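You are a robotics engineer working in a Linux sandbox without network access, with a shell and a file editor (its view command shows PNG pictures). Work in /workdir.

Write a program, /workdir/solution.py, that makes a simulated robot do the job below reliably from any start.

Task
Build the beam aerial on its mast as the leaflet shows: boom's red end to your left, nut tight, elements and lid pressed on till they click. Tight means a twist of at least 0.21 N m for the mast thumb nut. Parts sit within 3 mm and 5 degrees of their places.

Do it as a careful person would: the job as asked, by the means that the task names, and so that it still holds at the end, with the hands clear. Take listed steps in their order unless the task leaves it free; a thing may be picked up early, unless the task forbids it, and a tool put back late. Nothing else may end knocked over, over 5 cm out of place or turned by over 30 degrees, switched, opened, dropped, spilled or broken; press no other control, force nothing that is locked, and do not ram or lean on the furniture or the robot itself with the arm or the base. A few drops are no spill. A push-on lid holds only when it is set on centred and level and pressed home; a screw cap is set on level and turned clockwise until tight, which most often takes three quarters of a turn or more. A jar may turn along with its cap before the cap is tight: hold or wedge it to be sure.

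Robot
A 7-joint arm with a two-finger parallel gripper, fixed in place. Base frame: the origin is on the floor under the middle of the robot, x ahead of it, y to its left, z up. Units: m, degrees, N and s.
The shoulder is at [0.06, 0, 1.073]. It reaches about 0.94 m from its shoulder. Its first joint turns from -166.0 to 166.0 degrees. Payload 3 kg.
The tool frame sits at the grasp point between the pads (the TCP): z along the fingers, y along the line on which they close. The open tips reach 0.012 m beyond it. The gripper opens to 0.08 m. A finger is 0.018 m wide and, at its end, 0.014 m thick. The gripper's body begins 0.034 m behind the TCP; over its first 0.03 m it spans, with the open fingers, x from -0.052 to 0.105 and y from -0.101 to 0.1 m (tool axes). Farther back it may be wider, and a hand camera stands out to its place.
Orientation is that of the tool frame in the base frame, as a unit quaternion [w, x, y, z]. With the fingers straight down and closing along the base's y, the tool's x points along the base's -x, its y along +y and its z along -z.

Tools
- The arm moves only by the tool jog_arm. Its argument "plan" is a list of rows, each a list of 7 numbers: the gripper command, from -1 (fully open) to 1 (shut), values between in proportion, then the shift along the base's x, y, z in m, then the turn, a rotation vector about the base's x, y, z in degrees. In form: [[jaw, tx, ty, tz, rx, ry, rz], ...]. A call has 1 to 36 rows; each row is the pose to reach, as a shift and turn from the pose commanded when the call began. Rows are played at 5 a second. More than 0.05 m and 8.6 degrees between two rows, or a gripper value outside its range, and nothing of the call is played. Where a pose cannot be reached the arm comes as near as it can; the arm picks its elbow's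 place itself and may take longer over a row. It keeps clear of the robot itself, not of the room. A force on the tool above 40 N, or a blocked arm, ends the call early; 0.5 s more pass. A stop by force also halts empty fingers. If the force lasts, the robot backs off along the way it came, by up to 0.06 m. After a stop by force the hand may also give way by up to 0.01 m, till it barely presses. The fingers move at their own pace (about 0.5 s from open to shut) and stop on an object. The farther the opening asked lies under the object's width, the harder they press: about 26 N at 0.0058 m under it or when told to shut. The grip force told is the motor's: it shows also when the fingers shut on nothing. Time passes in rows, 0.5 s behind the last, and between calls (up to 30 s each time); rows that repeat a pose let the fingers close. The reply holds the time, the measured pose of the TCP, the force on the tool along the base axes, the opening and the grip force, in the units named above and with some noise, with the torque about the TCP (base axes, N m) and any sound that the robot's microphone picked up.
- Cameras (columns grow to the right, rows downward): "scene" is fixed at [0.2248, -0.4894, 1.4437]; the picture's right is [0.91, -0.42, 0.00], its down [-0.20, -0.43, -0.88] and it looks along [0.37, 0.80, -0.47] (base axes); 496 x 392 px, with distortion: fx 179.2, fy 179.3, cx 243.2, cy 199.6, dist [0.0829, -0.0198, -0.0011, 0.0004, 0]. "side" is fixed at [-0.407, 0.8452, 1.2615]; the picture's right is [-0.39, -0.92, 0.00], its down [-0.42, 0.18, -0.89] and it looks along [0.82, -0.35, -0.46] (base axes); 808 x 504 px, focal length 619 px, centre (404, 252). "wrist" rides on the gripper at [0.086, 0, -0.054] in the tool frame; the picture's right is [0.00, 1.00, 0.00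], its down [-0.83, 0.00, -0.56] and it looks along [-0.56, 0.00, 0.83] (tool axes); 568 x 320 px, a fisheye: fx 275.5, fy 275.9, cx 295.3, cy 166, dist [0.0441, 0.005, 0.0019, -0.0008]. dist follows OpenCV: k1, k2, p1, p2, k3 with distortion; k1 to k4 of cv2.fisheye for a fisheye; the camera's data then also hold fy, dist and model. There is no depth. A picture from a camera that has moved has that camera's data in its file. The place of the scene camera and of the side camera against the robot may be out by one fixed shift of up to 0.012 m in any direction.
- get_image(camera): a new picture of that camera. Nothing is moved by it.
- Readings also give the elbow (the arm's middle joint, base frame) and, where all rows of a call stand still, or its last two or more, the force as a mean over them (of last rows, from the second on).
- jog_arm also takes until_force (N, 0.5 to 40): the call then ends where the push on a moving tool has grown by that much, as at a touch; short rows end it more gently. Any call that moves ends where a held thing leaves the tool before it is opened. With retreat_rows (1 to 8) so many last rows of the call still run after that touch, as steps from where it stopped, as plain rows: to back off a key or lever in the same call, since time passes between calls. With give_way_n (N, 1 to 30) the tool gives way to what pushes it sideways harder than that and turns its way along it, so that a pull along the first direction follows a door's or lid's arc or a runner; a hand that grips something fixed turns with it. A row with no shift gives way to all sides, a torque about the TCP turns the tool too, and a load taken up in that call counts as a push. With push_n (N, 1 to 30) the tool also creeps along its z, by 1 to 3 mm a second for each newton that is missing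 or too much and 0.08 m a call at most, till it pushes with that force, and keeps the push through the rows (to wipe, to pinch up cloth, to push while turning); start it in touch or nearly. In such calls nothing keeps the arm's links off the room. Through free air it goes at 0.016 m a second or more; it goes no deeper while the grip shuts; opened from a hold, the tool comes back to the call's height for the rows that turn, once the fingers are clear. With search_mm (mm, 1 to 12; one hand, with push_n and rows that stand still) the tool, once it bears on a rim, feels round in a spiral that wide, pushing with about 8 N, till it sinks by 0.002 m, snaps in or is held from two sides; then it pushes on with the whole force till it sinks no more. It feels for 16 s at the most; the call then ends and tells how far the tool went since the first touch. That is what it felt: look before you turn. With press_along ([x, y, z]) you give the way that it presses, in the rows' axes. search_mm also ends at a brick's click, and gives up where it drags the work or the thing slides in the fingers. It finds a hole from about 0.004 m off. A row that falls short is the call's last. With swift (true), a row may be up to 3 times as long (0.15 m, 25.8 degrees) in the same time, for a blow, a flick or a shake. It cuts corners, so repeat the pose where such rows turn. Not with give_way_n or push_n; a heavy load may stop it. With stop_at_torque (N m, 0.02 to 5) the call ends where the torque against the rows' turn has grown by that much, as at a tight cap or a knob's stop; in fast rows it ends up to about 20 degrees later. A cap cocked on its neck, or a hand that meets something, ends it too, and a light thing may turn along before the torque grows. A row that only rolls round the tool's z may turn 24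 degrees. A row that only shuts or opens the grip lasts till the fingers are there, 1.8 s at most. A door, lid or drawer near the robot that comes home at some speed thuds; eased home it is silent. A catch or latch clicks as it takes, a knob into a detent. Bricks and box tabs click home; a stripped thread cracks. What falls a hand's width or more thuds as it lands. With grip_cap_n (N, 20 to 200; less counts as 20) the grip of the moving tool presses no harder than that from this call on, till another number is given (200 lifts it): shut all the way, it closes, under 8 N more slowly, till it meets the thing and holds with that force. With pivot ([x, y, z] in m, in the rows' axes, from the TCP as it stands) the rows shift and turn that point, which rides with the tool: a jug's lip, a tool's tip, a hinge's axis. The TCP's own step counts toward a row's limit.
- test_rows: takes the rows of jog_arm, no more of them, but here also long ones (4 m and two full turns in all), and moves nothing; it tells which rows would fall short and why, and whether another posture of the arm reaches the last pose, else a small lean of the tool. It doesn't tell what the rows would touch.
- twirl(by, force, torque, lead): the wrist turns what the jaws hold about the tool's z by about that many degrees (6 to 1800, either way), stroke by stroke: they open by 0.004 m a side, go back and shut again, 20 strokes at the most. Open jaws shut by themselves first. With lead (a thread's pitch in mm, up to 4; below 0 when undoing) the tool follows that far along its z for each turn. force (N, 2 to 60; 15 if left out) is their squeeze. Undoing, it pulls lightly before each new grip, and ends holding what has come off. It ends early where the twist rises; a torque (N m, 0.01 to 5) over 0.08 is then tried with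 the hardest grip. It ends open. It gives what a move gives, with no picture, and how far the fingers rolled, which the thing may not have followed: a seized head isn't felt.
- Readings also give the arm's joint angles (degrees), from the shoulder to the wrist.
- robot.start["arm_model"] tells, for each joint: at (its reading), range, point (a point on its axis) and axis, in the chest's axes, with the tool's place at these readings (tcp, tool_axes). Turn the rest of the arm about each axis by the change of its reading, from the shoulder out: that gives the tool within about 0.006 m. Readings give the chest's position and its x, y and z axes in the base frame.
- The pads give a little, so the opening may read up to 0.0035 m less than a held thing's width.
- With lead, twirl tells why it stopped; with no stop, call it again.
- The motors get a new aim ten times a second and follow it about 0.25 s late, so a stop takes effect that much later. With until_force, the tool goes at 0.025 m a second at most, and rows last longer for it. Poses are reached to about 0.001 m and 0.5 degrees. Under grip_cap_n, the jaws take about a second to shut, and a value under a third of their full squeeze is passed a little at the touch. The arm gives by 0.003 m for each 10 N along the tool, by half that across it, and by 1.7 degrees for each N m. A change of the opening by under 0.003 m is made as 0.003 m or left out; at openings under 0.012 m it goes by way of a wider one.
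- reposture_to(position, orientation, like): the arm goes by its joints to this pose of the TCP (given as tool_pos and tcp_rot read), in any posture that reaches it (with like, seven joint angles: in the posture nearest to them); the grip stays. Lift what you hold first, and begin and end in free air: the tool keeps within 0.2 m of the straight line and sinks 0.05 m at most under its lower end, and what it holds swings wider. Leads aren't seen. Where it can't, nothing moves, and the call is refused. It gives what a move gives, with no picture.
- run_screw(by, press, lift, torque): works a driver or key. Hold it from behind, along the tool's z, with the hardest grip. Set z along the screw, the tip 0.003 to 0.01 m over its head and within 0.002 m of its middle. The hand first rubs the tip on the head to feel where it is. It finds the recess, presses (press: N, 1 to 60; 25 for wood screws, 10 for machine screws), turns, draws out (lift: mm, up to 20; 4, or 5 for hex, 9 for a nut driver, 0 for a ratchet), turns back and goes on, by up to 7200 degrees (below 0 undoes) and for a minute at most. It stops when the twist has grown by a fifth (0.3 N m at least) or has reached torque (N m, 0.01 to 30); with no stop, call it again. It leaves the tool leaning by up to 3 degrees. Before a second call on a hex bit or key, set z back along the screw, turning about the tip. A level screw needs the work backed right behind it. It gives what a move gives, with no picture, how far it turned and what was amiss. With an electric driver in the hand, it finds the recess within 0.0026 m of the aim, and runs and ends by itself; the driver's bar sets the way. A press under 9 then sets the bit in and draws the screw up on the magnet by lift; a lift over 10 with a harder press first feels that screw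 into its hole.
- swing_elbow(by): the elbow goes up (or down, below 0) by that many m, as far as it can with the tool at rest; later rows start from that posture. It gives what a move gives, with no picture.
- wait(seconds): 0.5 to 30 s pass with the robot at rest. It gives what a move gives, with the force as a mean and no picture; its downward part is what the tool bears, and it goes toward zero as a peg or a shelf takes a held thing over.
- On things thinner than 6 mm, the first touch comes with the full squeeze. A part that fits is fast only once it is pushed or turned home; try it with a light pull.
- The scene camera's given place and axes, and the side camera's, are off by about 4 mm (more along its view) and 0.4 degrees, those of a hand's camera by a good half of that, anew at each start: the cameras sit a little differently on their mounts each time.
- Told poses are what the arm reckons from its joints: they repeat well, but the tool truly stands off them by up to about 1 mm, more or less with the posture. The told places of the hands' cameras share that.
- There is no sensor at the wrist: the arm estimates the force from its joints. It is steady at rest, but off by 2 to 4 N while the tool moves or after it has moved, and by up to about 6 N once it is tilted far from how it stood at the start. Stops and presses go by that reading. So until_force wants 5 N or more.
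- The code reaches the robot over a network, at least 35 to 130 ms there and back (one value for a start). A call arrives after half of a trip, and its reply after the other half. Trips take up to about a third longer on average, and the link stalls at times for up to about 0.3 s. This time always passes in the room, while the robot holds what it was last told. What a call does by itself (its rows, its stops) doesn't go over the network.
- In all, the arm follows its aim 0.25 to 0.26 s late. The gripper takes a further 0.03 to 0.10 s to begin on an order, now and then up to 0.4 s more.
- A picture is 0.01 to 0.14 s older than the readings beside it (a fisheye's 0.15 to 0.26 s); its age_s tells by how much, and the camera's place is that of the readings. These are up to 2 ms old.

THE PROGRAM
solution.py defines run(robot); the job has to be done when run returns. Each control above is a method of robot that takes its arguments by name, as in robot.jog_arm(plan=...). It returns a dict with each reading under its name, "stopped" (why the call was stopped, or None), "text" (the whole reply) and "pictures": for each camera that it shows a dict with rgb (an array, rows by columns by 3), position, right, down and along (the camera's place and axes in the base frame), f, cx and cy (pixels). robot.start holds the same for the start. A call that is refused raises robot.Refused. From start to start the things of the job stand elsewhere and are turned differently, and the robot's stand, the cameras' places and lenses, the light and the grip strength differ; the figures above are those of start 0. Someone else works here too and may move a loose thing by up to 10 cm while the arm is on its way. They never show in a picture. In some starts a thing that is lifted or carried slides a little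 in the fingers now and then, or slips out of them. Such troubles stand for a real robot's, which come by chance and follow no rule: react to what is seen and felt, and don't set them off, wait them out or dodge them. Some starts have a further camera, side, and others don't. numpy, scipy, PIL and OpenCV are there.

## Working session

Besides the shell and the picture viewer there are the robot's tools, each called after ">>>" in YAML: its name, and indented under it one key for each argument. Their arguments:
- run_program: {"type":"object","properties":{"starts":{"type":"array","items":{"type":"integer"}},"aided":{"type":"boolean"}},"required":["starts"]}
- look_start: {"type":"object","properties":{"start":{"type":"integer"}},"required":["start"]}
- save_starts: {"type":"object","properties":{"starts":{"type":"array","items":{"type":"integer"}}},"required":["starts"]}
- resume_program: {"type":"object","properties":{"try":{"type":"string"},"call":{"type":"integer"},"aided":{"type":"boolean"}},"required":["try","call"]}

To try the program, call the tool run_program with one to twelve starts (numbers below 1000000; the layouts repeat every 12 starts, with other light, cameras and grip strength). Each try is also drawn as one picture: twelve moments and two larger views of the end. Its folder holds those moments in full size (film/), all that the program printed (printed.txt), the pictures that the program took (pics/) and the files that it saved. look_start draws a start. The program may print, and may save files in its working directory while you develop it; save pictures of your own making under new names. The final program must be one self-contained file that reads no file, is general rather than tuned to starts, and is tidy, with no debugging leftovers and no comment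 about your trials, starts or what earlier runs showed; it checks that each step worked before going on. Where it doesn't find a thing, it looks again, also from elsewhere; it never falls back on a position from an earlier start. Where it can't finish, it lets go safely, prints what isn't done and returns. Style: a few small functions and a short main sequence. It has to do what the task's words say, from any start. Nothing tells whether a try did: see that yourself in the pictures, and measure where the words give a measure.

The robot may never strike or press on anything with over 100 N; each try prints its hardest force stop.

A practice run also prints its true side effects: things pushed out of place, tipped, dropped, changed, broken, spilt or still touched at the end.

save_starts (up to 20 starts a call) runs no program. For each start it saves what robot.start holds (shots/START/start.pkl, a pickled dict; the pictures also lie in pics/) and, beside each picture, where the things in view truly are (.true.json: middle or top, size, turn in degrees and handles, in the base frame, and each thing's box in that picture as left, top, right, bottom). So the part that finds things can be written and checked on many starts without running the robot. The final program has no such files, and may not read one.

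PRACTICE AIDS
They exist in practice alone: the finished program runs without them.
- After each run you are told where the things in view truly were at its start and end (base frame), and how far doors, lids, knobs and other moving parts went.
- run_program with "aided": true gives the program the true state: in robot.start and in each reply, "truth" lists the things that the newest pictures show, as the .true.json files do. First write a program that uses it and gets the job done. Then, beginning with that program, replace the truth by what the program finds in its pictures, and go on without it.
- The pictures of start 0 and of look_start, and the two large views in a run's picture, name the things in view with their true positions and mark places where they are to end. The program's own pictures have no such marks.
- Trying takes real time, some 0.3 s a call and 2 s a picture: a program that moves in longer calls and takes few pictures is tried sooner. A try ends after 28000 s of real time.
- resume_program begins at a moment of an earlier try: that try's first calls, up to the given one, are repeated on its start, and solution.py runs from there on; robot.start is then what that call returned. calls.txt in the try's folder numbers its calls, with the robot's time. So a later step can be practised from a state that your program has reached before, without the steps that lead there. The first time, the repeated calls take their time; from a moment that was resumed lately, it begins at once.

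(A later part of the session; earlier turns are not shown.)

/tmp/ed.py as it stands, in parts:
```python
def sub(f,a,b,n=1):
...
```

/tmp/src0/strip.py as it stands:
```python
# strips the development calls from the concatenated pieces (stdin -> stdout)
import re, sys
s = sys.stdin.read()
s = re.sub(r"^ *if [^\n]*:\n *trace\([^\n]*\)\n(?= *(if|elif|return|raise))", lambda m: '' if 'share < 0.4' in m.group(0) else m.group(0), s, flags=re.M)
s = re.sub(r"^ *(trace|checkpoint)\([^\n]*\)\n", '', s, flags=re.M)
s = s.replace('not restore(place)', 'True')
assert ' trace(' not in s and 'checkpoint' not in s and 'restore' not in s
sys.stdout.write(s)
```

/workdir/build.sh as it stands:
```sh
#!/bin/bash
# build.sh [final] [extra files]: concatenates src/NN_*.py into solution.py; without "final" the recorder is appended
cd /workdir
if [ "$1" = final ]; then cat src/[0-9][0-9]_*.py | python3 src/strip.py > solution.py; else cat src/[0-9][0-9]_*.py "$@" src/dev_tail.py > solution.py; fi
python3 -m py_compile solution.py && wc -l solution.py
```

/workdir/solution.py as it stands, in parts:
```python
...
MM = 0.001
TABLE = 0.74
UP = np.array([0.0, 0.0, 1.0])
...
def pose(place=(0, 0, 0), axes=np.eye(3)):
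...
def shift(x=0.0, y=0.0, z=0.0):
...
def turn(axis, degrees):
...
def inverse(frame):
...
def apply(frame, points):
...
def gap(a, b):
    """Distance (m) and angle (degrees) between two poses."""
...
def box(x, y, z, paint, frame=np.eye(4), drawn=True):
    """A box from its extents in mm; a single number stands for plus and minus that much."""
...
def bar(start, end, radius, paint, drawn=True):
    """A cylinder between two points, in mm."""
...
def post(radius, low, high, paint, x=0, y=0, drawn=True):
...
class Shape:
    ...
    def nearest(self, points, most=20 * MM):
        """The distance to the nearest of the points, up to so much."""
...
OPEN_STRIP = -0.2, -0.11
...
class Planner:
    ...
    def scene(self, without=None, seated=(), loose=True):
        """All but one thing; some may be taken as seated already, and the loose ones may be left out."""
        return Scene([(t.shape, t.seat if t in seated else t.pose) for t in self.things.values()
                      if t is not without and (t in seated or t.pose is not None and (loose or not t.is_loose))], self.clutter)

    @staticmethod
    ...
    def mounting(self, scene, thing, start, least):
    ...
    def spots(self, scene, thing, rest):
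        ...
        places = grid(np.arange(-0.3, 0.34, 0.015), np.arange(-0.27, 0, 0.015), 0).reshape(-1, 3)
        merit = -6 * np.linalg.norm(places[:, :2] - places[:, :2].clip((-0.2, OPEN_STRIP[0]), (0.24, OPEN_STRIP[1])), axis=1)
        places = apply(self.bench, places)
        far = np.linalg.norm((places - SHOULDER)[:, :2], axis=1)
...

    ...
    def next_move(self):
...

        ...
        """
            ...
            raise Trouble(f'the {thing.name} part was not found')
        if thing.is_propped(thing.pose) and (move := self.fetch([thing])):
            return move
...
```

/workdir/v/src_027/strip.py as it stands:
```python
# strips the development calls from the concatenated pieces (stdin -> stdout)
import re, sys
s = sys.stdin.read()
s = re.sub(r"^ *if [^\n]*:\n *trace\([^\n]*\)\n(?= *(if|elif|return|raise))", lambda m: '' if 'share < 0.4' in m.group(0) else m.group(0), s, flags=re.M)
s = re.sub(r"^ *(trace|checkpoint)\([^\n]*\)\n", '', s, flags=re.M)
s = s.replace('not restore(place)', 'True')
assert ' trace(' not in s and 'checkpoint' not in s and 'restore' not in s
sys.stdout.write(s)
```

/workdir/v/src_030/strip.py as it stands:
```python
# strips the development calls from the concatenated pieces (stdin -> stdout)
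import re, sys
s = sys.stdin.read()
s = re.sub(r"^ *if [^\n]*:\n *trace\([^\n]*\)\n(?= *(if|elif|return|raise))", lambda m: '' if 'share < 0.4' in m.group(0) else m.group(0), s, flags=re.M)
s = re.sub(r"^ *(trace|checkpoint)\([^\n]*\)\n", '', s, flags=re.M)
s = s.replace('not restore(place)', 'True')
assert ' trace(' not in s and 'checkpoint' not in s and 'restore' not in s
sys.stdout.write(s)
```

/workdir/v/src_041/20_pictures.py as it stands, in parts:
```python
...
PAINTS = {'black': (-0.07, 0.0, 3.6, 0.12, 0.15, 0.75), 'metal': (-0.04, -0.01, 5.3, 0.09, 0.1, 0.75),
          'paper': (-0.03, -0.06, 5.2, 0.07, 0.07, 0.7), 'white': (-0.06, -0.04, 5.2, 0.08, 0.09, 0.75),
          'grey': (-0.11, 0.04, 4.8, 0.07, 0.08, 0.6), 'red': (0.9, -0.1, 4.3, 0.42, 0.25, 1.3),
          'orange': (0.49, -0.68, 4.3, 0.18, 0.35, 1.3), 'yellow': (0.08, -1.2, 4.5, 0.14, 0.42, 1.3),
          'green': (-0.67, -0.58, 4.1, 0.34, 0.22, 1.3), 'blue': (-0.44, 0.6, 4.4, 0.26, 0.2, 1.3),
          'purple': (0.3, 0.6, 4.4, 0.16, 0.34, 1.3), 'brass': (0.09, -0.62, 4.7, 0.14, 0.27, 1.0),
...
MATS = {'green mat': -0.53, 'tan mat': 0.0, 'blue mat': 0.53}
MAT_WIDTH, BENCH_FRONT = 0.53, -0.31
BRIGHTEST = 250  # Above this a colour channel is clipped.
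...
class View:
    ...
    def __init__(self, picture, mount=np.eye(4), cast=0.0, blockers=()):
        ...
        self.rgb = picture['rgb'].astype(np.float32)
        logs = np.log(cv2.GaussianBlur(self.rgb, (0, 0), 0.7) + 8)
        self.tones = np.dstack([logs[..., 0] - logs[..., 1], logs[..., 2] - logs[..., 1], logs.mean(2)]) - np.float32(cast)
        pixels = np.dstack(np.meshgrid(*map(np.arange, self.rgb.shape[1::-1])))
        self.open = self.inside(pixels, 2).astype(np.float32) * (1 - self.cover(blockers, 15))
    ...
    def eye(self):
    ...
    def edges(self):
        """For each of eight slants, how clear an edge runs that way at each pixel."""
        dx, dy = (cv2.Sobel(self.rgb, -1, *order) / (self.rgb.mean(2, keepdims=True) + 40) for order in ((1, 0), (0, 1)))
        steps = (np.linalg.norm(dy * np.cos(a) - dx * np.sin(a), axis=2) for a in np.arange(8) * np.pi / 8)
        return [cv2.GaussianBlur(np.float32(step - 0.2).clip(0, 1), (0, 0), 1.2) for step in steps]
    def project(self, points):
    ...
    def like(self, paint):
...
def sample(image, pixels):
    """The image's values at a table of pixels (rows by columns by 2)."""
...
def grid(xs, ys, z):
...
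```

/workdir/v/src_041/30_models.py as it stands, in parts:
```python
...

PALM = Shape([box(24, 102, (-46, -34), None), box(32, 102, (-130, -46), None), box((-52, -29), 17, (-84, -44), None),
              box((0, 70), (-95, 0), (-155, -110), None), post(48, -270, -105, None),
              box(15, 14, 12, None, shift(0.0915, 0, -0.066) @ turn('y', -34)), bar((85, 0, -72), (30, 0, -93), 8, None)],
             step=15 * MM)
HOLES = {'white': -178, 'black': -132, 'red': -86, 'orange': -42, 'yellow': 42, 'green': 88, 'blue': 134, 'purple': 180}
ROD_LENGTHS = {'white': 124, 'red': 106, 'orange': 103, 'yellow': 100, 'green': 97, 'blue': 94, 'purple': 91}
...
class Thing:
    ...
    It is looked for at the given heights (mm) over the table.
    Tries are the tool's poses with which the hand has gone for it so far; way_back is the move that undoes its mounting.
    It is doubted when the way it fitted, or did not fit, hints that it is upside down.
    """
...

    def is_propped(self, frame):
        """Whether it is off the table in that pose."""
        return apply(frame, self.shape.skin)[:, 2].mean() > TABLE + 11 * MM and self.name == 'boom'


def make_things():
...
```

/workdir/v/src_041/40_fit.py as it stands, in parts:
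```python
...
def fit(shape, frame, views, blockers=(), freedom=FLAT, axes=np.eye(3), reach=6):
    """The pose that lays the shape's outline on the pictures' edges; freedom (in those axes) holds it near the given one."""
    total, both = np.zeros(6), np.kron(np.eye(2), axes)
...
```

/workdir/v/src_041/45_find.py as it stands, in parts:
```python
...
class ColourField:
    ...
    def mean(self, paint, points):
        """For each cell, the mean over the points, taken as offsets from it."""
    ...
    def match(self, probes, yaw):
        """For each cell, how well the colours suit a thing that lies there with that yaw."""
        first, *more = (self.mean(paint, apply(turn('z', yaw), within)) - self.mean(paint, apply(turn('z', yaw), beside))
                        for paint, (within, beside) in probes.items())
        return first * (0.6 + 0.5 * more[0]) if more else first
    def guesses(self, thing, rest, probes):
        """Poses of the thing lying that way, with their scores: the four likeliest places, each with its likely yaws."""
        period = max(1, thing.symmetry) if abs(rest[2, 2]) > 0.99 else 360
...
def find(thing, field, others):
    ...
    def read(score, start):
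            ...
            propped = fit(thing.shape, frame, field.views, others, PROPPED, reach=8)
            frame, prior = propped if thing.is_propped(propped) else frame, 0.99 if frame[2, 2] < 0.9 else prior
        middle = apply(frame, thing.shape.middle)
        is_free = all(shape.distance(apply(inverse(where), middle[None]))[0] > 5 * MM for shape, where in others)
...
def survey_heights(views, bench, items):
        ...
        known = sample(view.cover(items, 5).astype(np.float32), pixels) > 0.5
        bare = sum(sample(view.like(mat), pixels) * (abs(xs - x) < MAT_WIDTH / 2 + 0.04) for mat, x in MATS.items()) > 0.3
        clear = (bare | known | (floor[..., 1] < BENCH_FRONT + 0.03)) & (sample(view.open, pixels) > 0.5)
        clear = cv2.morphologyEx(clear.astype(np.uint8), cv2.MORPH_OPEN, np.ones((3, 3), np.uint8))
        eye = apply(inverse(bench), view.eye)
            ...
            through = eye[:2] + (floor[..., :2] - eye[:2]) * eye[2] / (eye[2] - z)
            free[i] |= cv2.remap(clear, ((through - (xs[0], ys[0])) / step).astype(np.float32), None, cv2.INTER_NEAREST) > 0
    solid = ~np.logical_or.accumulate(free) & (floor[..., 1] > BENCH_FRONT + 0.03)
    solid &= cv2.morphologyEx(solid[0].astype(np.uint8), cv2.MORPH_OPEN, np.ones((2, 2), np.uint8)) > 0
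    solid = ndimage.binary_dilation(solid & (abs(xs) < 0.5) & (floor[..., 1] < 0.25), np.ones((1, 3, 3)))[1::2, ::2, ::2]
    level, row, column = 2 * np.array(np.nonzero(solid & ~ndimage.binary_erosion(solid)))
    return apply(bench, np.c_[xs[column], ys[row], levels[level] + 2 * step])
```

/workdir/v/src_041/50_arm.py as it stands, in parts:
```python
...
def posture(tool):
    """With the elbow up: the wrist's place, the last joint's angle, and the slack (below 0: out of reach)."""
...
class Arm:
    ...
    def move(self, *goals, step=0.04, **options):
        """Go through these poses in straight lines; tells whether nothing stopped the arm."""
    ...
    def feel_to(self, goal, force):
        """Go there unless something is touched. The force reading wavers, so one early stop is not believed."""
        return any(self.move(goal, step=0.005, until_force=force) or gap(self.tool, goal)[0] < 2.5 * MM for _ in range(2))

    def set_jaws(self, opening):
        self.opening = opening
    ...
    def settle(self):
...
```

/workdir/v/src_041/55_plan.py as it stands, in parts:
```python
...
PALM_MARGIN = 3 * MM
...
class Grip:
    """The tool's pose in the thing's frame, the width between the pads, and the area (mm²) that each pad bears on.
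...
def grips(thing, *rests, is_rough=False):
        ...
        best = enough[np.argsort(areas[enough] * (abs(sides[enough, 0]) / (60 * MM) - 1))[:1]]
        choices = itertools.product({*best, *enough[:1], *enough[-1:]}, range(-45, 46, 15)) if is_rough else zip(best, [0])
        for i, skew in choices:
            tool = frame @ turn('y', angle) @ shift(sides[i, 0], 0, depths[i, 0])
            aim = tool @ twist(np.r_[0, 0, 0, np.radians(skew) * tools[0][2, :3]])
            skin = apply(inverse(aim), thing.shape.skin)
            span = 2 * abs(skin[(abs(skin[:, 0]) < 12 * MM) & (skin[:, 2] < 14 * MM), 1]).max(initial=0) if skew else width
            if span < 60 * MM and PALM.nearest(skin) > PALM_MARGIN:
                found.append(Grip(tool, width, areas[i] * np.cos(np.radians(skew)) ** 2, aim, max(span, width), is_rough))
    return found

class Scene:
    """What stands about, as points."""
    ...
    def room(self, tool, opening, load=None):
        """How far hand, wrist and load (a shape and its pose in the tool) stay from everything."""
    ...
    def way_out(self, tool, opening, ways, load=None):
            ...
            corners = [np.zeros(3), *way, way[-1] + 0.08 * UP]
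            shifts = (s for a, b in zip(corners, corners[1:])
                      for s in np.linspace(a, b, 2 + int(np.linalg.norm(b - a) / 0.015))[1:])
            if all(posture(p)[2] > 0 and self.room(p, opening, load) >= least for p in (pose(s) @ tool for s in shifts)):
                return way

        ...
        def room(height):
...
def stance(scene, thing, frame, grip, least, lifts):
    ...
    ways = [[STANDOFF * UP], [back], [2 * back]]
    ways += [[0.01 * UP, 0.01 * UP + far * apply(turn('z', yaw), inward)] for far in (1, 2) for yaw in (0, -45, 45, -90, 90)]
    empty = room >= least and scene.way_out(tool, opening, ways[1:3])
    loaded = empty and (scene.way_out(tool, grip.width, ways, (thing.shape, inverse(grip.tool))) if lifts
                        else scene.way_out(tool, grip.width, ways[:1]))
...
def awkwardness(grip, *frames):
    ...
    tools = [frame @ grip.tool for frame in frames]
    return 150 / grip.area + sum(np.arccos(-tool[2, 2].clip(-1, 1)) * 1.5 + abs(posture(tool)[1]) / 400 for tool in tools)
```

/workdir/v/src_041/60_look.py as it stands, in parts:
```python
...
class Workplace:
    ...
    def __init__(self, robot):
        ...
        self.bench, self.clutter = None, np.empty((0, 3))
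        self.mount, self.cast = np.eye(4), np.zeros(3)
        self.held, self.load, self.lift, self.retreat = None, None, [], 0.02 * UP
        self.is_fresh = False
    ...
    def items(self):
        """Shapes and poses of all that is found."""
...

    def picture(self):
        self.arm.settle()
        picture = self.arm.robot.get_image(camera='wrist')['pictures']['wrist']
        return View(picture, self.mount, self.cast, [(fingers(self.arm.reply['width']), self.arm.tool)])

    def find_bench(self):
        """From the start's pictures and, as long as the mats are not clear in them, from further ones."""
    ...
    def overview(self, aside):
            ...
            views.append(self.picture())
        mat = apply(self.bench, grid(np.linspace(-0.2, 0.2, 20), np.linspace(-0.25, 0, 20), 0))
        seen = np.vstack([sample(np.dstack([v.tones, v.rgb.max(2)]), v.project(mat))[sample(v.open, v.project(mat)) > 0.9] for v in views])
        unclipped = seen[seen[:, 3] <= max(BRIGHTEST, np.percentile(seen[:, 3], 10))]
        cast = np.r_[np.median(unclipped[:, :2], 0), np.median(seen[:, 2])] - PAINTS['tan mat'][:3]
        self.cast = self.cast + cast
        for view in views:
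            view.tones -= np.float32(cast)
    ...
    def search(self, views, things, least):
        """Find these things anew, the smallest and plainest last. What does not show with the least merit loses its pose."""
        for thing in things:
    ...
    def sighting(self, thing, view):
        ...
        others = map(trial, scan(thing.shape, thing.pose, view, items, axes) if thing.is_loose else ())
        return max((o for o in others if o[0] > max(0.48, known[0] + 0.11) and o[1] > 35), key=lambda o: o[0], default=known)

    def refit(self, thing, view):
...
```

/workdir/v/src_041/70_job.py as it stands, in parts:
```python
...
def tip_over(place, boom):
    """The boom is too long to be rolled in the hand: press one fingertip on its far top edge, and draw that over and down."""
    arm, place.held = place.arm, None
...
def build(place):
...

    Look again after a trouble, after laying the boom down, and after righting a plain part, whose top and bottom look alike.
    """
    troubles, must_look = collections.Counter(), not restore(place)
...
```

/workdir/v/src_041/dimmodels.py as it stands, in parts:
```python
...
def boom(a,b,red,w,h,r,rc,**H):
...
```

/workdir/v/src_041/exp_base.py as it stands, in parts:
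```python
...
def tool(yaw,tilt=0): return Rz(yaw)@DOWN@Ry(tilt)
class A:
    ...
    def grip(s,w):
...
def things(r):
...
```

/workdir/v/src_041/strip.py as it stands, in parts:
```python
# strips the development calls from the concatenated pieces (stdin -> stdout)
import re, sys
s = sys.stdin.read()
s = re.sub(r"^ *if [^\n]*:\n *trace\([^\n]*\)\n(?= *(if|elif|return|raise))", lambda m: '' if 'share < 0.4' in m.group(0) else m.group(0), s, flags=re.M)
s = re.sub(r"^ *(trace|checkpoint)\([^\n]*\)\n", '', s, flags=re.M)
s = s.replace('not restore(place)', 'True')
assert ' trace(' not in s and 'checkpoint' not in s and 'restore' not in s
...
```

```bash
cd /workdir && cat > /tmp/t1.py <<'E'
exec(open('/tmp/ed.py').read())
# camera place from the tool's reading
sub('60_look.py', """        self.mount, self.cast = np.eye(4), np.zeros(3)
""", """        self.lens = apply(inverse(self.arm.tool), robot.start['pictures']['wrist']['position'])
        self.mount, self.cast = np.eye(4), np.zeros(3)
""")
sub('60_look.py', """    def picture(self):
        self.arm.settle()
        picture = self.arm.robot.get_image(camera='wrist')['pictures']['wrist']
""", """    def picture(self):
        \"\"\"A view through the hand camera. Its place is reckoned from the tool's, so that the two always agree.\"\"\"
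        self.arm.settle()
        picture = self.arm.robot.get_image(camera='wrist')['pictures']['wrist']
        picture = dict(picture, position=apply(self.arm.tool, self.lens))
""")
# is_propped
sub('30_models.py', """
    def is_propped(self, frame):
        \"\"\"Whether it is off the table in that pose.\"\"\"
        return apply(frame, self.shape.skin)[:, 2].mean() > TABLE + 11 * MM and self.name == 'boom'
""", """

def is_propped(boom, frame):
    \"\"\"Whether the boom is off the table in that pose.\"\"\"
    return apply(frame, boom.shape.middle)[2] > TABLE + 11 * MM
""")
sub('45_find.py', """            frame, prior = propped if thing.is_propped(propped) else frame, 0.99 if frame[2, 2] < 0.9 else prior
""", """            prior = 0.99 if frame[2, 2] < 0.9 else prior
            frame = propped if is_propped(thing, propped) else frame
""")
sub('55_plan.py', "if thing.is_propped(thing.pose) and (move", "if thing.name == 'boom' and is_propped(thing, thing.pose) and (move")
# long lines
sub('20_pictures.py', """        logs = np.log(cv2.GaussianBlur(self.rgb, (0, 0), 0.7) + 8)
        self.tones = np.dstack([logs[..., 0] - logs[..., 1], logs[..., 2] - logs[..., 1], logs.mean(2)]) - np.float32(cast)
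""", """        red, green, blue = cv2.split(np.log(cv2.GaussianBlur(self.rgb, (0, 0), 0.7) + 8))
        self.tones = np.dstack([red - green, blue - green, (red + green + blue) / 3]) - np.float32(cast)
""")
sub('20_pictures.py', """        dx, dy = (cv2.Sobel(self.rgb, -1, *order) / (self.rgb.mean(2, keepdims=True) + 40) for order in ((1, 0), (0, 1)))
""", """        light = self.rgb.mean(2, keepdims=True) + 40
        dx, dy = cv2.Sobel(self.rgb, -1, 1, 0) / light, cv2.Sobel(self.rgb, -1, 0, 1) / light
""")
sub('30_models.py', """PALM = Shape([box(24, 102, (-46, -34), None), box(32, 102, (-130, -46), None), box((-52, -29), 17, (-84, -44), None),
              box((0, 70), (-95, 0), (-155, -110), None), post(48, -270, -105, None),
              box(15, 14, 12, None, shift(0.0915, 0, -0.066) @ turn('y', -34)), bar((85, 0, -72), (30, 0, -93), 8, None)],
             step=15 * MM)
""", """PALM = Shape([box(24, 102, (-46, -34), None), box(32, 102, (-130, -46), None), box((-52, -29), 17, (-84, -44), None),
              box((0, 70), (-95, 0), (-155, -110), None), post(48, -270, -105, None),
              box(15, 14, 12, None, shift(0.0915, 0, -0.066) @ turn('y', -34)),
              bar((85, 0, -72), (30, 0, -93), 8, None)], step=15 * MM)
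""")
sub('30_models.py', """    Tries are the tool's poses with which the hand has gone for it so far; way_back is the move that undoes its mounting.
""", """    Tries are the tool's poses with which the hand has gone for it; way_back is the move that undoes its mounting.
""")
sub('40_fit.py', """The pose that lays the shape's outline on the pictures' edges; freedom (in those axes) holds it near the given one.""",
 """The pose that lays the shape's outline on the pictures' edges, as near the given one as its freedom asks.""")
sub('45_find.py', """        first, *more = (self.mean(paint, apply(turn('z', yaw), within)) - self.mean(paint, apply(turn('z', yaw), beside))
""", """        turned = turn('z', yaw)
        first, *more = (self.mean(paint, apply(turned, within)) - self.mean(paint, apply(turned, beside))
""")
sub('45_find.py', """Poses of the thing lying that way, with their scores: the four likeliest places, each with its likely yaws.""",
 """Scored poses of the thing lying that way: the four likeliest places, each with its likely yaws.""")
sub('45_find.py', """        bare = sum(sample(view.like(mat), pixels) * (abs(xs - x) < MAT_WIDTH / 2 + 0.04) for mat, x in MATS.items()) > 0.3
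        clear = (bare | known | (floor[..., 1] < BENCH_FRONT + 0.03)) & (sample(view.open, pixels) > 0.5)
""", """        bare = sum(sample(view.like(mat), pixels) * (abs(xs - x) < MAT_WIDTH / 2 + 0.04) for mat, x in MATS.items())
        clear = ((bare > 0.3) | known | (floor[..., 1] < BENCH_FRONT + 0.03)) & (sample(view.open, pixels) > 0.5)
""")
sub('45_find.py', """            free[i] |= cv2.remap(clear, ((through - (xs[0], ys[0])) / step).astype(np.float32), None, cv2.INTER_NEAREST) > 0
""", """            cells = ((through - (xs[0], ys[0])) / step).astype(np.float32)
            free[i] |= cv2.remap(clear, cells, None, cv2.INTER_NEAREST) > 0
""")
sub('45_find.py', """    solid = ndimage.binary_dilation(solid & (abs(xs) < 0.5) & (floor[..., 1] < 0.25), np.ones((1, 3, 3)))[1::2, ::2, ::2]
""", """    solid &= (abs(xs) < 0.5) & (floor[..., 1] < 0.25)
    solid = ndimage.binary_dilation(solid, np.ones((1, 3, 3)))[1::2, ::2, ::2]
""")
sub('50_arm.py', """        return any(self.move(goal, step=0.005, until_force=force) or gap(self.tool, goal)[0] < 2.5 * MM for _ in range(2))
""", """        return any(self.move(goal, step=0.005, until_force=force) or gap(self.tool, goal)[0] < 2.5 * MM
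                   for _ in range(2))
""")
sub('55_plan.py', """        choices = itertools.product({*best, *enough[:1], *enough[-1:]}, range(-45, 46, 15)) if is_rough else zip(best, [0])
        for i, skew in choices:
""", """        choices, skews = ({*best, *enough[:1], *enough[-1:]}, range(-45, 46, 15)) if is_rough else (best, [0])
        for i, skew in itertools.product(choices, skews):
""")
sub('55_plan.py', """            span = 2 * abs(skin[(abs(skin[:, 0]) < 12 * MM) & (skin[:, 2] < 14 * MM), 1]).max(initial=0) if skew else width
            if span < 60 * MM and PALM.nearest(skin) > PALM_MARGIN:
                found.append(Grip(tool, width, areas[i] * np.cos(np.radians(skew)) ** 2, aim, max(span, width), is_rough))
""", """            in_jaws = skin[(abs(skin[:, 0]) < 12 * MM) & (skin[:, 2] < 14 * MM)]
            span = 2 * abs(in_jaws[:, 1]).max(initial=width / 2) if skew else width
            if span < 60 * MM and PALM.nearest(skin) > PALM_MARGIN:
                found.append(Grip(tool, width, areas[i] * np.cos(np.radians(skew)) ** 2, aim, span, is_rough))
""")
sub('55_plan.py', """            shifts = (s for a, b in zip(corners, corners[1:])
                      for s in np.linspace(a, b, 2 + int(np.linalg.norm(b - a) / 0.015))[1:])
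            if all(posture(p)[2] > 0 and self.room(p, opening, load) >= least for p in (pose(s) @ tool for s in shifts)):
""", """            path = (pose(s) @ tool for a, b in zip(corners, corners[1:])
                    for s in np.linspace(a, b, 2 + int(np.linalg.norm(b - a) / 0.015))[1:])
            if all(posture(p)[2] > 0 and self.room(p, opening, load) >= least for p in path):
""")
sub('55_plan.py', """    ways += [[0.01 * UP, 0.01 * UP + far * apply(turn('z', yaw), inward)] for far in (1, 2) for yaw in (0, -45, 45, -90, 90)]
""", """    ways += [[0.01 * UP, 0.01 * UP + far * apply(turn('z', yaw), inward)]
             for far in (1, 2) for yaw in (0, -45, 45, -90, 90)]
""")
sub('55_plan.py', """    return 150 / grip.area + sum(np.arccos(-tool[2, 2].clip(-1, 1)) * 1.5 + abs(posture(tool)[1]) / 400 for tool in tools)
""", """    leans = sum(np.arccos(-tool[2, 2].clip(-1, 1)) for tool in tools)
    return 1.5 * leans + sum(abs(posture(tool)[1]) for tool in tools) / 400 + 150 / grip.area
""")
sub('55_plan.py', """        return Scene([(t.shape, t.seat if t in seated else t.pose) for t in self.things.values()
                      if t is not without and (t in seated or t.pose is not None and (loose or not t.is_loose))], self.clutter)
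""", """        things = [t for t in self.things.values() if t in seated or t.pose is not None and (loose or not t.is_loose)]
        return Scene([(t.shape, t.seat if t in seated else t.pose) for t in things if t is not without], self.clutter)
""")
sub('55_plan.py', """        merit = -6 * np.linalg.norm(places[:, :2] - places[:, :2].clip((-0.2, OPEN_STRIP[0]), (0.24, OPEN_STRIP[1])), axis=1)
""", """        merit = -6 * np.linalg.norm(places - places.clip((-0.2, OPEN_STRIP[0], 0), (0.24, OPEN_STRIP[1], 0)), axis=1)
""")
sub('60_look.py', """        mat = apply(self.bench, grid(np.linspace(-0.2, 0.2, 20), np.linspace(-0.25, 0, 20), 0))
        seen = np.vstack([sample(np.dstack([v.tones, v.rgb.max(2)]), v.project(mat))[sample(v.open, v.project(mat)) > 0.9] for v in views])
        unclipped = seen[seen[:, 3] <= max(BRIGHTEST, np.percentile(seen[:, 3], 10))]
        cast = np.r_[np.median(unclipped[:, :2], 0), np.median(seen[:, 2])] - PAINTS['tan mat'][:3]
        self.cast = self.cast + cast
""", """        cast = colour_cast(views, self.bench)
        self.cast = self.cast + cast
""")
s=open('/workdir/src/20_pictures.py').read()
s+='''

def colour_cast(views, bench):
    """How far the tones of the tan mat in these views lie off its paint; clipped pixels tell nothing of the hue."""
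    mat, seen = apply(bench, grid(np.linspace(-0.2, 0.2, 20), np.linspace(-0.25, 0, 20), 0)), []
    for view in views:
        pixels = view.project(mat)
        seen.append(sample(np.dstack([view.tones, view.rgb.max(2)]), pixels)[sample(view.open, pixels) > 0.9])
    seen = np.vstack(seen)
    unclipped = seen[seen[:, 3] <= max(BRIGHTEST, np.percentile(seen[:, 3], 10))]
    return np.r_[np.median(unclipped[:, :2], 0), np.median(seen[:, 2])] - PAINTS['tan mat'][:3]
'''
open('/workdir/src/20_pictures.py','w').write(s)
sub('60_look.py', """Find these things anew, the smallest and plainest last. What does not show with the least merit loses its pose.""",
 """Find these things anew, the plainest last. What does not show with the least merit loses its pose.""")
sub('60_look.py', """        return max((o for o in others if o[0] > max(0.48, known[0] + 0.11) and o[1] > 35), key=lambda o: o[0], default=known)
""", """        better = [other for other in others if other[0] > max(0.48, known[0] + 0.11) and other[1] > 35]
        return max(better, key=lambda other: other[0], default=known)
""")
sub('70_job.py', """The boom is too long to be rolled in the hand: press one fingertip on its far top edge, and draw that over and down.""",
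 """The boom is too long to be rolled in the hand: draw its far top edge over and down with one fingertip.""")
sub('70_job.py', """    Look again after a trouble, after laying the boom down, and after righting a plain part, whose top and bottom look alike.
""", """    Look again after a trouble, after laying the boom down, and after righting a part whose top and bottom look alike.
""")
E
python3 /tmp/t1.py && ./build.sh final && awk 'length>120 {print FNR": "length": "$0}' solution.py; python3 -m pyflakes solution.py 2>&1 | head; cat /tmp/e2.py | head -30; cat /tmp/p.py | head -30; cat /tmp/par.sh
```

```text
python3.13: No module named pyflakes
exec(open('/tmp/setlib.py').read())
for f in FILES:
    p,V,C,finds=load_set(f); out=[]; t0=time.time()
    def trace(_,name,merit,frame):
        if name=='mast' or name=='leaflet' or name not in C or C[name]['centre'][2]>.77: return
        if frame is None or merit<=.43: out.append(f'{name} low {merit:.2f} t{C[name]["tilt"]}'); return
        e=np.linalg.norm(apply(frame,p.things[name].shape.middle)[:2]-C[name]['centre'][:2])*1e3; t=np.degrees(np.arccos(np.clip(frame[2,2],-1,1)))
        dy=heading(frame[:3,1])-90-C[name]['yaw']; dy=wrap(dy) if name=='boom' else wrap(2*dy)/2 if name!='nut' and t<5 else 0
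        if e>4 or abs(t-C[name]['tilt'])>15 or abs(dy)>6: out.append(f'{name} WRONG {merit:.2f} {e:.0f}mm t{t:.0f} vs {C[name]["tilt"]} dyaw {dy:.0f}')
    p.search(V,[p.things[n] for n in p.things if n in finds and n not in ('mast','leaflet')],.43)
    if out: print(os.path.basename(f)[:-4],round(time.time()-t0),'; '.join(out),flush=True)
exec(open('/workdir/src/lab.py').read())
def lean(T): return round(np.degrees(np.arcsin(T[2,0])))
for i in map(int,sys.argv[1:]):
    bench,M,cast,P,H=pickle.load(open(f'v/world{i}.pkl','rb')); things=make_things()
    for n,T in P.items(): things[n].pose=T
    if things['mast'].pose[:3,0]@bench[:3,0]<0: things['mast'].pose=things['mast'].pose@turn('z',180)
    t0=time.time(); line=[]; tool=pose((.408,.126,1.09))@DOWN; worst=1
    try:
        while any(t.is_loose for t in things.values()) and len(line)<40:
            pl=Planner(things,bench,H); m=pl.next_move(); th=m.thing
            a,b=th.pose@m.grip.aim,m.goal@m.grip.tool
            line.append(f"{th.name.upper() if m.mounts else th.name}{'' if m.mounts else str(th.rest)+'>'}")
            s=pose(m.pick.empty[-1])@a; sc=pl.scene(); r=sc.route([tool,s],m.pick.opening,None); worst=min(worst,min(sc.room(p,m.pick.opening) for p in r[1:-2] or [s]))
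            ld=(th.shape,inverse(m.grip.tool)); sc=pl.scene(th); r=sc.route([pose(m.pick.loaded[-1])@a,shift(z=STANDOFF)@b],m.grip.width,ld); worst=min(worst,min(sc.room(p,m.grip.width,ld) for p in r[1:-2] or [s]))
            tool=pose(m.place.empty[-1])@b
            th.pose=m.goal; th.times_moved+=1; line[-1]+='~R~'*m.grip.is_rough; th.is_loose=not m.mounts
            line[-1]+=f"{'' if m.mounts else th.rest}({lean(a)},{lean(b)}"+(f",c{m.pick.cost:.1f}" if m.pick.cost>.5 else '')+(f",C{m.place.cost:.1f}" if m.place.cost>2.3 else '')+')'
    except Trouble as e: line.append('!!! '+str(e))
    print(i,round(time.time()-t0),len(line),'room',round(worst*1e3),' '.join(line))
python3 $1 0 1 2 3 4 5 > /tmp/o1 2>&1 & python3 $1 6 7 8 9 10 11 > /tmp/o2 2>&1; wait; cat /tmp/o1 /tmp/o2Traceback (most recent call last):
  File "/tmp/t1.py", line 31, in <module>
    sub('55_plan.py', "if thing.is_propped(thing.pose) and (move", "if thing.name == 'boom' and is_propped(thing, thing.pose) and (move")
    ~~~^^^^^^^^^^^^^^^^^^^^^^^^^^^^^^^^^^^^^^^^^^^^^^^^^^^^^^^^^^^^^^^^^^^^^^^^^^^^^^^^^^^^^^^^^^^^^^^^^^^^^^^^^^^^^^^^^^^^^^^^^^^^^^^^^^
  File "<string>", line 2, in sub
AssertionError: ('/workdir/src/55_plan.py', 'if thing.is_propped(thing.pose) and (move')
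```

```bash
cd /workdir && cp v/src_041/[0-9]*.py src/ && cat > /tmp/ed.py <<'E'
import glob
def sub(f,a,b,n=1):
    fs=[g for g in glob.glob('/workdir/src/[0-9]*.py') if a in open(g).read()] if f[0].isdigit() else ['/workdir/src/'+f]
    assert len(fs)==1,(fs,a); s=open(fs[0]).read(); assert a in s; open(fs[0],'w').write(s.replace(a,b,n))
E
python3 /tmp/t1.py && ./build.sh final && awk 'length>120 {print FNR": "length": "$0}' solution.py; export OMP_NUM_THREADS=1 OPENBLAS_NUM_THREADS=1; bash /tmp/par.sh /tmp/p.py | cut -c1-330; head -20 /tmp/setlib.py
```

```text
1522 solution.py
0 31 17 room 10 green0>0(20,20) blue0>0(30,30,c1.2) lid0>0(40,40,c1.3) BOOM(0,0) NUT(0,0) WHITE(20,20) BLACK(-15,-15) red1>1(0,0) red1>0(-30,60) RED(-10,-10) orange1>0(55,-35) ORANGE(-5,-5) YELLOW(0,0) GREEN(0,0) BLUE(0,0) PURPLE(0,0) LID(-10,-10)
1 30 18 room 9 nut0>0(0,0) lid0>0(30,30) BOOM(0,0) NUT(0,0) orange1>1(0,0) WHITE(-10,-10) BLACK(-5,-5) red1>1(0,0) red1>0(55,-35,c0.9) RED(0,0) orange1>0(-30,60,c1.0) ORANGE(0,0) YELLOW(-5,-5) GREEN(0,0) blue1>0(-35,55) BLUE(0,0) PURPLE(0,0) LID(0,0)
2 37 20 room 10 green1>1(20,20) BOOM(0,0) NUT(0,0) WHITE(-10,-10) BLACK(0,0) yellow0>0(20,20) red1>1(0,0) red1>0(-35,55) RED(0,0) orange1>1(0,0) orange1>0(55,-35) ORANGE(0,0) YELLOW(0,0) green1>0(55,-35) GREEN(0,0) blue1>1(0,0) blue1>0(-35,55) BLUE(0,0) PURPLE(0,0) LID(-10,-10)
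3 42 22 room 10 nut0>0(-5,-5) lid0>0(-10,-10) BOOM(0,0) NUT(0,0) white1>1(0,0) white1>0(-30,60,c1.4) WHITE(-5,-5) BLACK(0,0) green0>0(20,20,c0.8) red1>1(0,0) red1>0(-30,60,c1.4) RED(0,0) orange1>1(0,0) orange1>0(55,-35) ORANGE(0,0) yellow1>1(0,0,c1.0) yellow1>0(-30,60,c0.8) YELLOW(0,0) GREEN(0,0) BLUE(0,0) PURPLE(0,0) LID(0,0)
4 27 17 room 10 white1>0(-30,60,c0.6) lid0>0(-25,-25,c1.1) BOOM(0,0) NUT(0,0,c1.3) WHITE(-5,-5) BLACK(-25,-25,c0.6) red1>1(25,25) red1>0(-35,55) RED(0,0) orange1>1(10,10) orange1>0(55,-35) ORANGE(0,0) YELLOW(0,0) GREEN(0,0) BLUE(0,0) PURPLE(0,0) LID(10,10)
5 30 18 room 12 white1>1(25,25,c1.4) orange1>0(-30,60) yellow0>0(15,15,c1.0) lid0>0(0,0,c1.6) BOOM(0,0) NUT(0,0) white1>0(-35,55) WHITE(-10,-10,c1.3) BLACK(-5,-5,c0.9) red1>1(0,0) red1>0(-35,55,c0.7) RED(0,0) ORANGE(0,0) YELLOW(0,0) GREEN(0,0) BLUE(0,0) PURPLE(0,0) LID(0,0)
6 33 22 room 8 nut0>0(0,0) BOOM(0,0) NUT(0,0) WHITE(0,0) BLACK(0,0) red1>1(0,0) red1>0(-30,60) RED(0,0) yellow0>0(-20,-20,c0.8) orange1>1(0,0) orange1>0(55,-35) ORANGE(0,0) YELLOW(-5,-5) GREEN(0,0) BLUE(0,0) purple1>1(5,5) purple1>0(55,-35,c1.3) PURPLE(-5,-5) lid2>2(-5,-5) lid2>1(50,-40) lid1>0(60,-30) LID(0,0)
7 25 20 room 11 nut0>0(-25,-25,c0.9) blue0>0(-15,-15) BOOM(0,0) NUT(0,0) lid0>0(0,0,c0.9) WHITE(-15,-15) BLACK(0,0) red1>1(0,0) red1>0(55,-35) RED(-10,-10) orange1>1(-5,-5) orange1>0(-35,55) ORANGE(0,0) yellow1>1(-5,-5) yellow1>0(-35,55) YELLOW(0,0) GREEN(0,0) BLUE(-10,-10) PURPLE(-15,-15,C2.5) LID(0,0)
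8 41 23 room 12 lid0>0(40,40,c1.2) BOOM(0,0) nut0>0(15,15) NUT(0,0) white1>1(10,10) white1>0(-35,55) WHITE(-5,-5) BLACK(0,0) red1>1(0,0) red1>0(55,-35,c1.1) RED(0,0) purple1>1(-5,-5) orange1>1(-5,-5) orange1>0(55,-35) ORANGE(0,0) YELLOW(0,0) GREEN(0,0) blue1>1(-5,-5) blue1>0(55,-35,c1.0) BLUE(0,0) purple1>0(55,-35) PURPLE(0,0) L
9 35 20 room 10 black0>0(-10,-10) blue0>0(0,0) lid0>0(30,30,c1.5) BOOM(0,0) NUT(0,0) WHITE(-15,-15) BLACK(-10,-10) red1>1(0,0) red1>0(-35,55) RED(-5,-5) orange1>1(0,0) orange1>0(55,-35) ORANGE(0,0) YELLOW(0,0) GREEN(0,0) BLUE(-5,-5) purple1>1(0,0) purple1>0(-30,60,c1.0) PURPLE(0,0) LID(-10,-10)
10 32 20 room 8 white1>1(0,0) yellow1>1(10,10) lid0>0(-20,-20) BOOM(0,0) NUT(0,0) orange1>1(0,0) white1>0(-35,55) WHITE(-10,-10) BLACK(-5,-5) red1>1(10,10) red1>0(-35,55) RED(0,0) orange1>0(55,-35) ORANGE(0,0) yellow1>0(-30,60) YELLOW(0,0) GREEN(0,0) BLUE(0,0) PURPLE(0,0) LID(0,0)
11 28 17 room 12 BOOM(0,0) NUT(0,0) lid0>0(20,20,c1.8) WHITE(0,0) purple0>0(20,20,c1.3) BLACK(-15,-15) RED(0,0) orange1>1(0,0) orange1>0(55,-35) ORANGE(0,0) YELLOW(0,0) green1>0(50,-40) GREEN(0,0) blue1>0(-35,55) BLUE(0,0) PURPLE(0,0) LID(-5,-5)
exec(open('/workdir/src/lab.py').read())
import os
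def load_set(f):
    buf,(n,bench,clutter,mount,cast,T),C,finds=pickle.load(open(f,'rb'))
    p=Workplace.__new__(Workplace); p.held=None; p.things=THINGS; p.bench,p.clutter,p.mount,p.cast=bench,clutter,mount,cast
    for k,(x,y) in T.items(): p.things[k].pose,p.things[k].is_loose=x,y
    V=[]
    for r,pic in buf:
        tool=pose(r['tool_pos'],Rotation.from_quat(np.roll(r['tcp_rot'],-1)).as_matrix())
        V.append(View(pic,mount,cast,[(fingers(r['width']),tool)]))
    return p,V,C,finds
THINGS=make_things()
FILES=sorted(glob.glob('/tmp/set/*.pkl'))
if len(sys.argv)>1 and sys.argv[1] in '01': FILES=FILES[int(sys.argv[1])::2]
```

```bash
cd /workdir && ./build.sh
```

```text
1576 solution.py
```

>>> run_program:
  starts: [33,50,59,58,14,31]
  aided: true

```text
start 33: the program ran to its end; ended at 889 s after 421 calls; force stops 0; side effects: none; picture: runs/042_start33/film.png
truly, at the start (base frame, m): aerial boom middle [0.282, 0.437, 0.747], turned -44.0 degrees; mast thumb nut middle [0.483, 0.43, 0.747], turned 135.0 degrees; white reflector element middle [0.468, 0.533, 0.753], turned -43.0 degrees; black dipole element middle [0.339, 0.744, 0.757], turned -35.0 degrees; red director element middle [0.54, 0.355, 0.75], turned -147.0 degrees; orange director element middle [0.131, 0.681, 0.75], turned -88.0 degrees; yellow director element middle [0.273, 0.604, 0.753], turned -50.0 degrees; green director element middle [0.207, 0.626, 0.753], turned -35.0 degrees; blue director element middle [0.54, 0.514, 0.753], turned -66.0 degrees; purple director element middle [0.374, 0.549, 0.75], turned -47.0 degrees; dipole lid middle [0.294, 0.817, 0.746], turned -56.0 degrees; swab tube middle [0.58, 0.226, 0.783], turned -35.0 degrees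; flux jar middle [0.64, 0.286, 0.764], turned -35.0 degrees; alcohol bottle middle [0.7, 0.346, 0.789], turned -35.0 degrees
truly, at the end (base frame, m): aerial boom middle [0.461, 0.649, 0.807], turned -47.0 degrees; mast thumb nut middle [0.463, 0.647, 0.822], turned 171.0 degrees; white reflector element middle [0.341, 0.776, 0.817], turned -46.0 degrees; black dipole element middle [0.372, 0.743, 0.821], turned -46.0 degrees; red director element middle [0.404, 0.709, 0.817], turned 134.0 degrees; orange director element middle [0.434, 0.677, 0.817], turned -46.0 degrees; yellow director element middle [0.492, 0.616, 0.817], turned -47.0 degrees; green director element middle [0.524, 0.583, 0.817], turned -47.0 degrees; blue director element middle [0.555, 0.55, 0.817], turned -47.0 degrees; purple director element middle [0.587, 0.516, 0.817], turned -46.0 degrees; dipole lid middle [0.372, 0.743, 0.836], turned -46.0 degrees; beam aerial leaflet middle [0.585, 0.758, 0.873], turned -47.0 degrees; blue test plug middle [0.187, 0.843, 0.746], turned -45.0 degrees; blue test plug middle [0.15, 0.88, 0.746], turned -45.0 degrees; blue test lead middle [0.084, 0.777, 0.743]; black test plug middle [0.113, 0.917, 0.746], turned -45.0 degrees
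The nut is tight at 0.3 N m.
The aerial is built.

start 50: the program ran to its end; ended at 1129 s after 470 calls; force stops 0; side effects: none; picture: runs/042_start50/film.png
truly, at the start (base frame, m): aerial boom middle [0.211, 0.464, 0.747], turned -43.0 degrees; mast thumb nut middle [0.589, 0.503, 0.747], turned -138.0 degrees; white reflector element middle [0.343, 0.484, 0.753], turned -49.0 degrees; black dipole element middle [0.244, 0.607, 0.757], turned -42.0 degrees; red director element middle [0.461, 0.324, 0.75], turned 53.0 degrees; orange director element middle [0.088, 0.728, 0.75], turned 13.0 degrees; yellow director element middle [0.363, 0.586, 0.753], turned -52.0 degrees; green director element middle [0.248, 0.735, 0.75], turned -13.0 degrees; blue director element middle [0.471, 0.437, 0.75], turned -148.0 degrees; purple director element middle [0.268, 0.56, 0.753], turned -52.0 degrees; dipole lid middle [0.154, 0.778, 0.746], turned -152.0 degrees; blue test lead middle [0.013, 0.777, 0.743]
truly, at the end (base frame, m): aerial boom middle [0.39, 0.649, 0.807], turned -44.0 degrees; mast thumb nut middle [0.392, 0.647, 0.822], turned -51.0 degrees; white reflector element middle [0.264, 0.77, 0.817], turned -44.0 degrees; black dipole element middle [0.297, 0.738, 0.821], turned 136.0 degrees; red director element middle [0.331, 0.706, 0.817], turned 136.0 degrees; orange director element middle [0.362, 0.676, 0.817], turned -44.0 degrees; yellow director element middle [0.423, 0.618, 0.817], turned 136.0 degrees; green director element middle [0.456, 0.586, 0.817], turned -44.0 degrees; blue director element middle [0.489, 0.554, 0.817], turned -44.0 degrees; purple director element middle [0.522, 0.522, 0.817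], turned -44.0 degrees; dipole lid middle [0.297, 0.738, 0.836], turned -43.0 degrees; beam aerial leaflet middle [0.492, 0.791, 0.873], turned -29.0 degrees; blue test plug middle [0.116, 0.843, 0.746], turned -45.0 degrees; blue test plug middle [0.08, 0.88, 0.746], turned -45.0 degrees; blue test lead middle [0.013, 0.777, 0.743]; black test plug middle [0.042, 0.917, 0.746], turned -45.0 degrees
the black part has been moved; looking again
The nut is tight at 0.26 N m.
The aerial is built.

start 59: the program ran to its end; ended at 790 s after 353 calls; force stops 0; side effects: none; picture: runs/042_start59/film.png
truly, at the start (base frame, m): aerial boom middle [0.3, 0.393, 0.747], turned -45.0 degrees; mast thumb nut middle [0.691, 0.368, 0.747], turned 30.0 degrees; white reflector element middle [0.459, 0.372, 0.753], turned -49.0 degrees; black dipole element middle [0.363, 0.53, 0.757], turned -55.0 degrees; red director element middle [0.547, 0.278, 0.753], turned -67.0 degrees; orange director element middle [0.222, 0.62, 0.75], turned 100.0 degrees; yellow director element middle [0.417, 0.393, 0.753], turned -44.0 degrees; green director element middle [0.293, 0.552, 0.75], turned 140.0 degrees; blue director element middle [0.512, 0.335, 0.75], turned -56.0 degrees; purple director element middle [0.446, 0.515, 0.753], turned -40.0 degrees; dipole lid middle [0.356, 0.62, 0.746], turned -158.0 degrees; swab tube middle [0.615, 0.12, 0.783], turned -35.0 degrees; flux jar middle [0.675, 0.18, 0.764], turned -35.0 degrees; alcohol bottle middle [0.735, 0.24, 0.789], turned -35.0 degrees
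truly, at the end (base frame, m): aerial boom middle [0.496, 0.543, 0.807], turned -44.0 degrees; mast thumb nut middle [0.499, 0.541, 0.822], turned 0.0 degrees; white reflector element middle [0.372, 0.665, 0.817], turned -44.0 degrees; black dipole element middle [0.404, 0.633, 0.821], turned -44.0 degrees; red director element middle [0.437, 0.601, 0.817], turned -44.0 degrees; orange director element middle [0.469, 0.57, 0.817], turned 135.0 degrees; yellow director element middle [0.529, 0.511, 0.817], turned -44.0 degrees; green director element middle [0.562, 0.479, 0.817], turned 135.0 degrees; blue director element middle [0.594, 0.447, 0.817], turned -45.0 degrees; purple director element middle [0.627, 0.415, 0.817], turned 135.0 degrees; dipole lid middle [0.404, 0.633, 0.836], turned 135.0 degrees; beam aerial leaflet middle [0.6, 0.676, 0.873], turned -28.0 degrees; blue test plug middle [0.222, 0.737, 0.746], turned -45.0 degrees; blue test plug middle [0.186, 0.774, 0.746], turned -45.0 degrees; blue test lead middle [0.119, 0.67, 0.743]; black test plug middle [0.148, 0.811, 0.746], turned -45.0 degrees
The nut is tight at 0.3 N m.
The aerial is built.

start 58: the program ran to its end; ended at 904 s after 439 calls; force stops 0; side effects: none; picture: runs/042_start58/film.png
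truly, at the start (base frame, m): aerial boom middle [0.217, 0.465, 0.747], turned -44.0 degrees; mast thumb nut middle [0.593, 0.543, 0.747], turned 164.0 degrees; white reflector element middle [0.441, 0.54, 0.75], turned 32.0 degrees; black dipole element middle [0.233, 0.624, 0.757], turned -47.0 degrees; red director element middle [0.498, 0.414, 0.75], turned -42.0 degrees; orange director element middle [0.179, 0.725, 0.75], turned 128.0 degrees; yellow director element middle [0.346, 0.622, 0.75], turned 6.0 degrees; green director element middle [0.193, 0.658, 0.753], turned -50.0 degrees; blue director element middle [0.384, 0.431, 0.753], turned -45.0 degrees; purple director element middle [0.286, 0.54, 0.753], turned -23.0 degrees; dipole lid middle [0.291, 0.798, 0.746], turned 70.0 degrees; blue test lead middle [0.013, 0.777, 0.743]
truly, at the end (base frame, m): aerial boom middle [0.39, 0.649, 0.807], turned -44.0 degrees; mast thumb nut middle [0.392, 0.647, 0.822], turned 88.0 degrees; white reflector element middle [0.265, 0.77, 0.817], turned 136.0 degrees; black dipole element middle [0.298, 0.739, 0.821], turned -44.0 degrees; red director element middle [0.331, 0.707, 0.817], turned 136.0 degrees; orange director element middle [0.362, 0.676, 0.817], turned 136.0 degrees; yellow director element middle [0.423, 0.618, 0.817], turned 136.0 degrees; green director element middle [0.456, 0.586, 0.817], turned -44.0 degrees; blue director element middle [0.489, 0.554, 0.817], turned -44.0 degrees; purple director element middle [0.522, 0.522, 0.817], turned -44.0 degrees; dipole lid middle [0.298, 0.739, 0.836], turned 136.0 degrees; blue test plug middle [0.116, 0.843, 0.746], turned -45.0 degrees; blue test plug middle [0.08, 0.88, 0.746], turned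 -45.0 degrees; beam aerial leaflet middle [0.63, 0.733, 0.873], turned -38.0 degrees; blue test lead middle [0.013, 0.777, 0.743]; black test plug middle [0.042, 0.917, 0.746], turned -45.0 degrees
The nut is tight at 0.3 N m.
The aerial is built.

start 14: the program ran to its end; ended at 1385 s after 671 calls; force stops 0; side effects: none; picture: runs/042_start14/film.png
truly, at the start (base frame, m): aerial boom middle [0.211, 0.464, 0.747], turned -43.0 degrees; mast thumb nut middle [0.589, 0.503, 0.747], turned -138.0 degrees; white reflector element middle [0.343, 0.484, 0.753], turned -49.0 degrees; black dipole element middle [0.244, 0.607, 0.757], turned -42.0 degrees; red director element middle [0.461, 0.324, 0.75], turned 53.0 degrees; orange director element middle [0.088, 0.728, 0.75], turned 13.0 degrees; yellow director element middle [0.363, 0.586, 0.753], turned -52.0 degrees; green director element middle [0.248, 0.735, 0.75], turned -13.0 degrees; blue director element middle [0.471, 0.437, 0.75], turned -148.0 degrees; purple director element middle [0.268, 0.56, 0.753], turned -52.0 degrees; dipole lid middle [0.154, 0.778, 0.746], turned -152.0 degrees
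truly, at the end (base frame, m): aerial boom middle [0.39, 0.649, 0.807], turned -44.0 degrees; mast thumb nut middle [0.392, 0.647, 0.822], turned -50.0 degrees; white reflector element middle [0.264, 0.77, 0.817], turned -44.0 degrees; black dipole element middle [0.297, 0.738, 0.821], turned -44.0 degrees; red director element middle [0.331, 0.707, 0.817], turned 136.0 degrees; orange director element middle [0.362, 0.676, 0.817], turned -44.0 degrees; yellow director element middle [0.423, 0.618, 0.817], turned 136.0 degrees; green director element middle [0.456, 0.586, 0.817], turned -44.0 degrees; blue director element middle [0.489, 0.554, 0.817], turned -44.0 degrees; purple director element middle [0.522, 0.522, 0.817], turned -44.0 degrees; dipole lid middle [0.297, 0.738, 0.836], turned -44.0 degrees; beam aerial leaflet middle [0.492, 0.791, 0.873], turned -29.0 degrees; blue test plug middle [0.116, 0.843, 0.746], turned -45.0 degrees; blue test plug middle [0.08, 0.88, 0.746], turned -45.0 degrees; blue test lead middle [0.013, 0.777, 0.743]; black test plug middle [0.042, 0.917, 0.746], turned -45.0 degrees
the part slipped out of the fingers; looking again
the part slipped out of the fingers; looking again
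The nut is tight at 0.3 N m.
the part slipped out of the fingers; looking again
the part slipped out of the fingers; looking again
The aerial is built.

start 31: the program ran to its end; ended at 923 s after 436 calls; force stops 0; side effects: none; picture: runs/042_start31/film.png
truly, at the start (base frame, m): aerial boom middle [0.408, 0.377, 0.747], turned 3.0 degrees; mast thumb nut middle [0.691, 0.569, 0.747], turned 174.0 degrees; white reflector element middle [0.521, 0.582, 0.753], turned 4.0 degrees; black dipole element middle [0.317, 0.48, 0.757], turned 5.0 degrees; red director element middle [0.666, 0.457, 0.75], turned -166.0 degrees; orange director element middle [0.187, 0.565, 0.75], turned 25.0 degrees; yellow director element middle [0.446, 0.532, 0.75], turned -7.0 degrees; green director element middle [0.248, 0.504, 0.753], turned -2.0 degrees; blue director element middle [0.576, 0.61, 0.753], turned -9.0 degrees; purple director element middle [0.385, 0.496, 0.753], turned -4.0 degrees; dipole lid middle [0.274, 0.75, 0.746], turned -39.0 degrees
truly, at the end (base frame, m): aerial boom middle [0.416, 0.635, 0.807], turned -1.0 degrees; mast thumb nut middle [0.42, 0.635, 0.822], turned 126.0 degrees; white reflector element middle [0.242, 0.637, 0.817], turned -1.0 degrees; black dipole element middle [0.288, 0.636, 0.821], turned -1.0 degrees; red director element middle [0.334, 0.636, 0.817], turned 0.0 degrees; orange director element middle [0.378, 0.635, 0.817], turned -1.0 degrees; yellow director element middle [0.462, 0.635, 0.817], turned -1.0 degrees; green director element middle [0.508, 0.634, 0.817], turned -1.0 degrees; blue director element middle [0.554, 0.634, 0.817], turned 0.0 degrees; purple director element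 middle [0.6, 0.633, 0.817], turned -1.0 degrees; dipole lid middle [0.288, 0.636, 0.836], turned 179.0 degrees; blue test plug middle [0.086, 0.578, 0.746], turned 0.0 degrees; blue test plug middle [0.034, 0.578, 0.746], turned 0.0 degrees; beam aerial leaflet middle [0.551, 0.823, 0.873], turned -2.0 degrees; blue test lead middle [0.06, 0.458, 0.743]; black test plug middle [-0.019, 0.578, 0.746], turned 0.0 degrees
The nut is tight at 0.22 N m.
the green part has been moved; looking again
The aerial is built.
```

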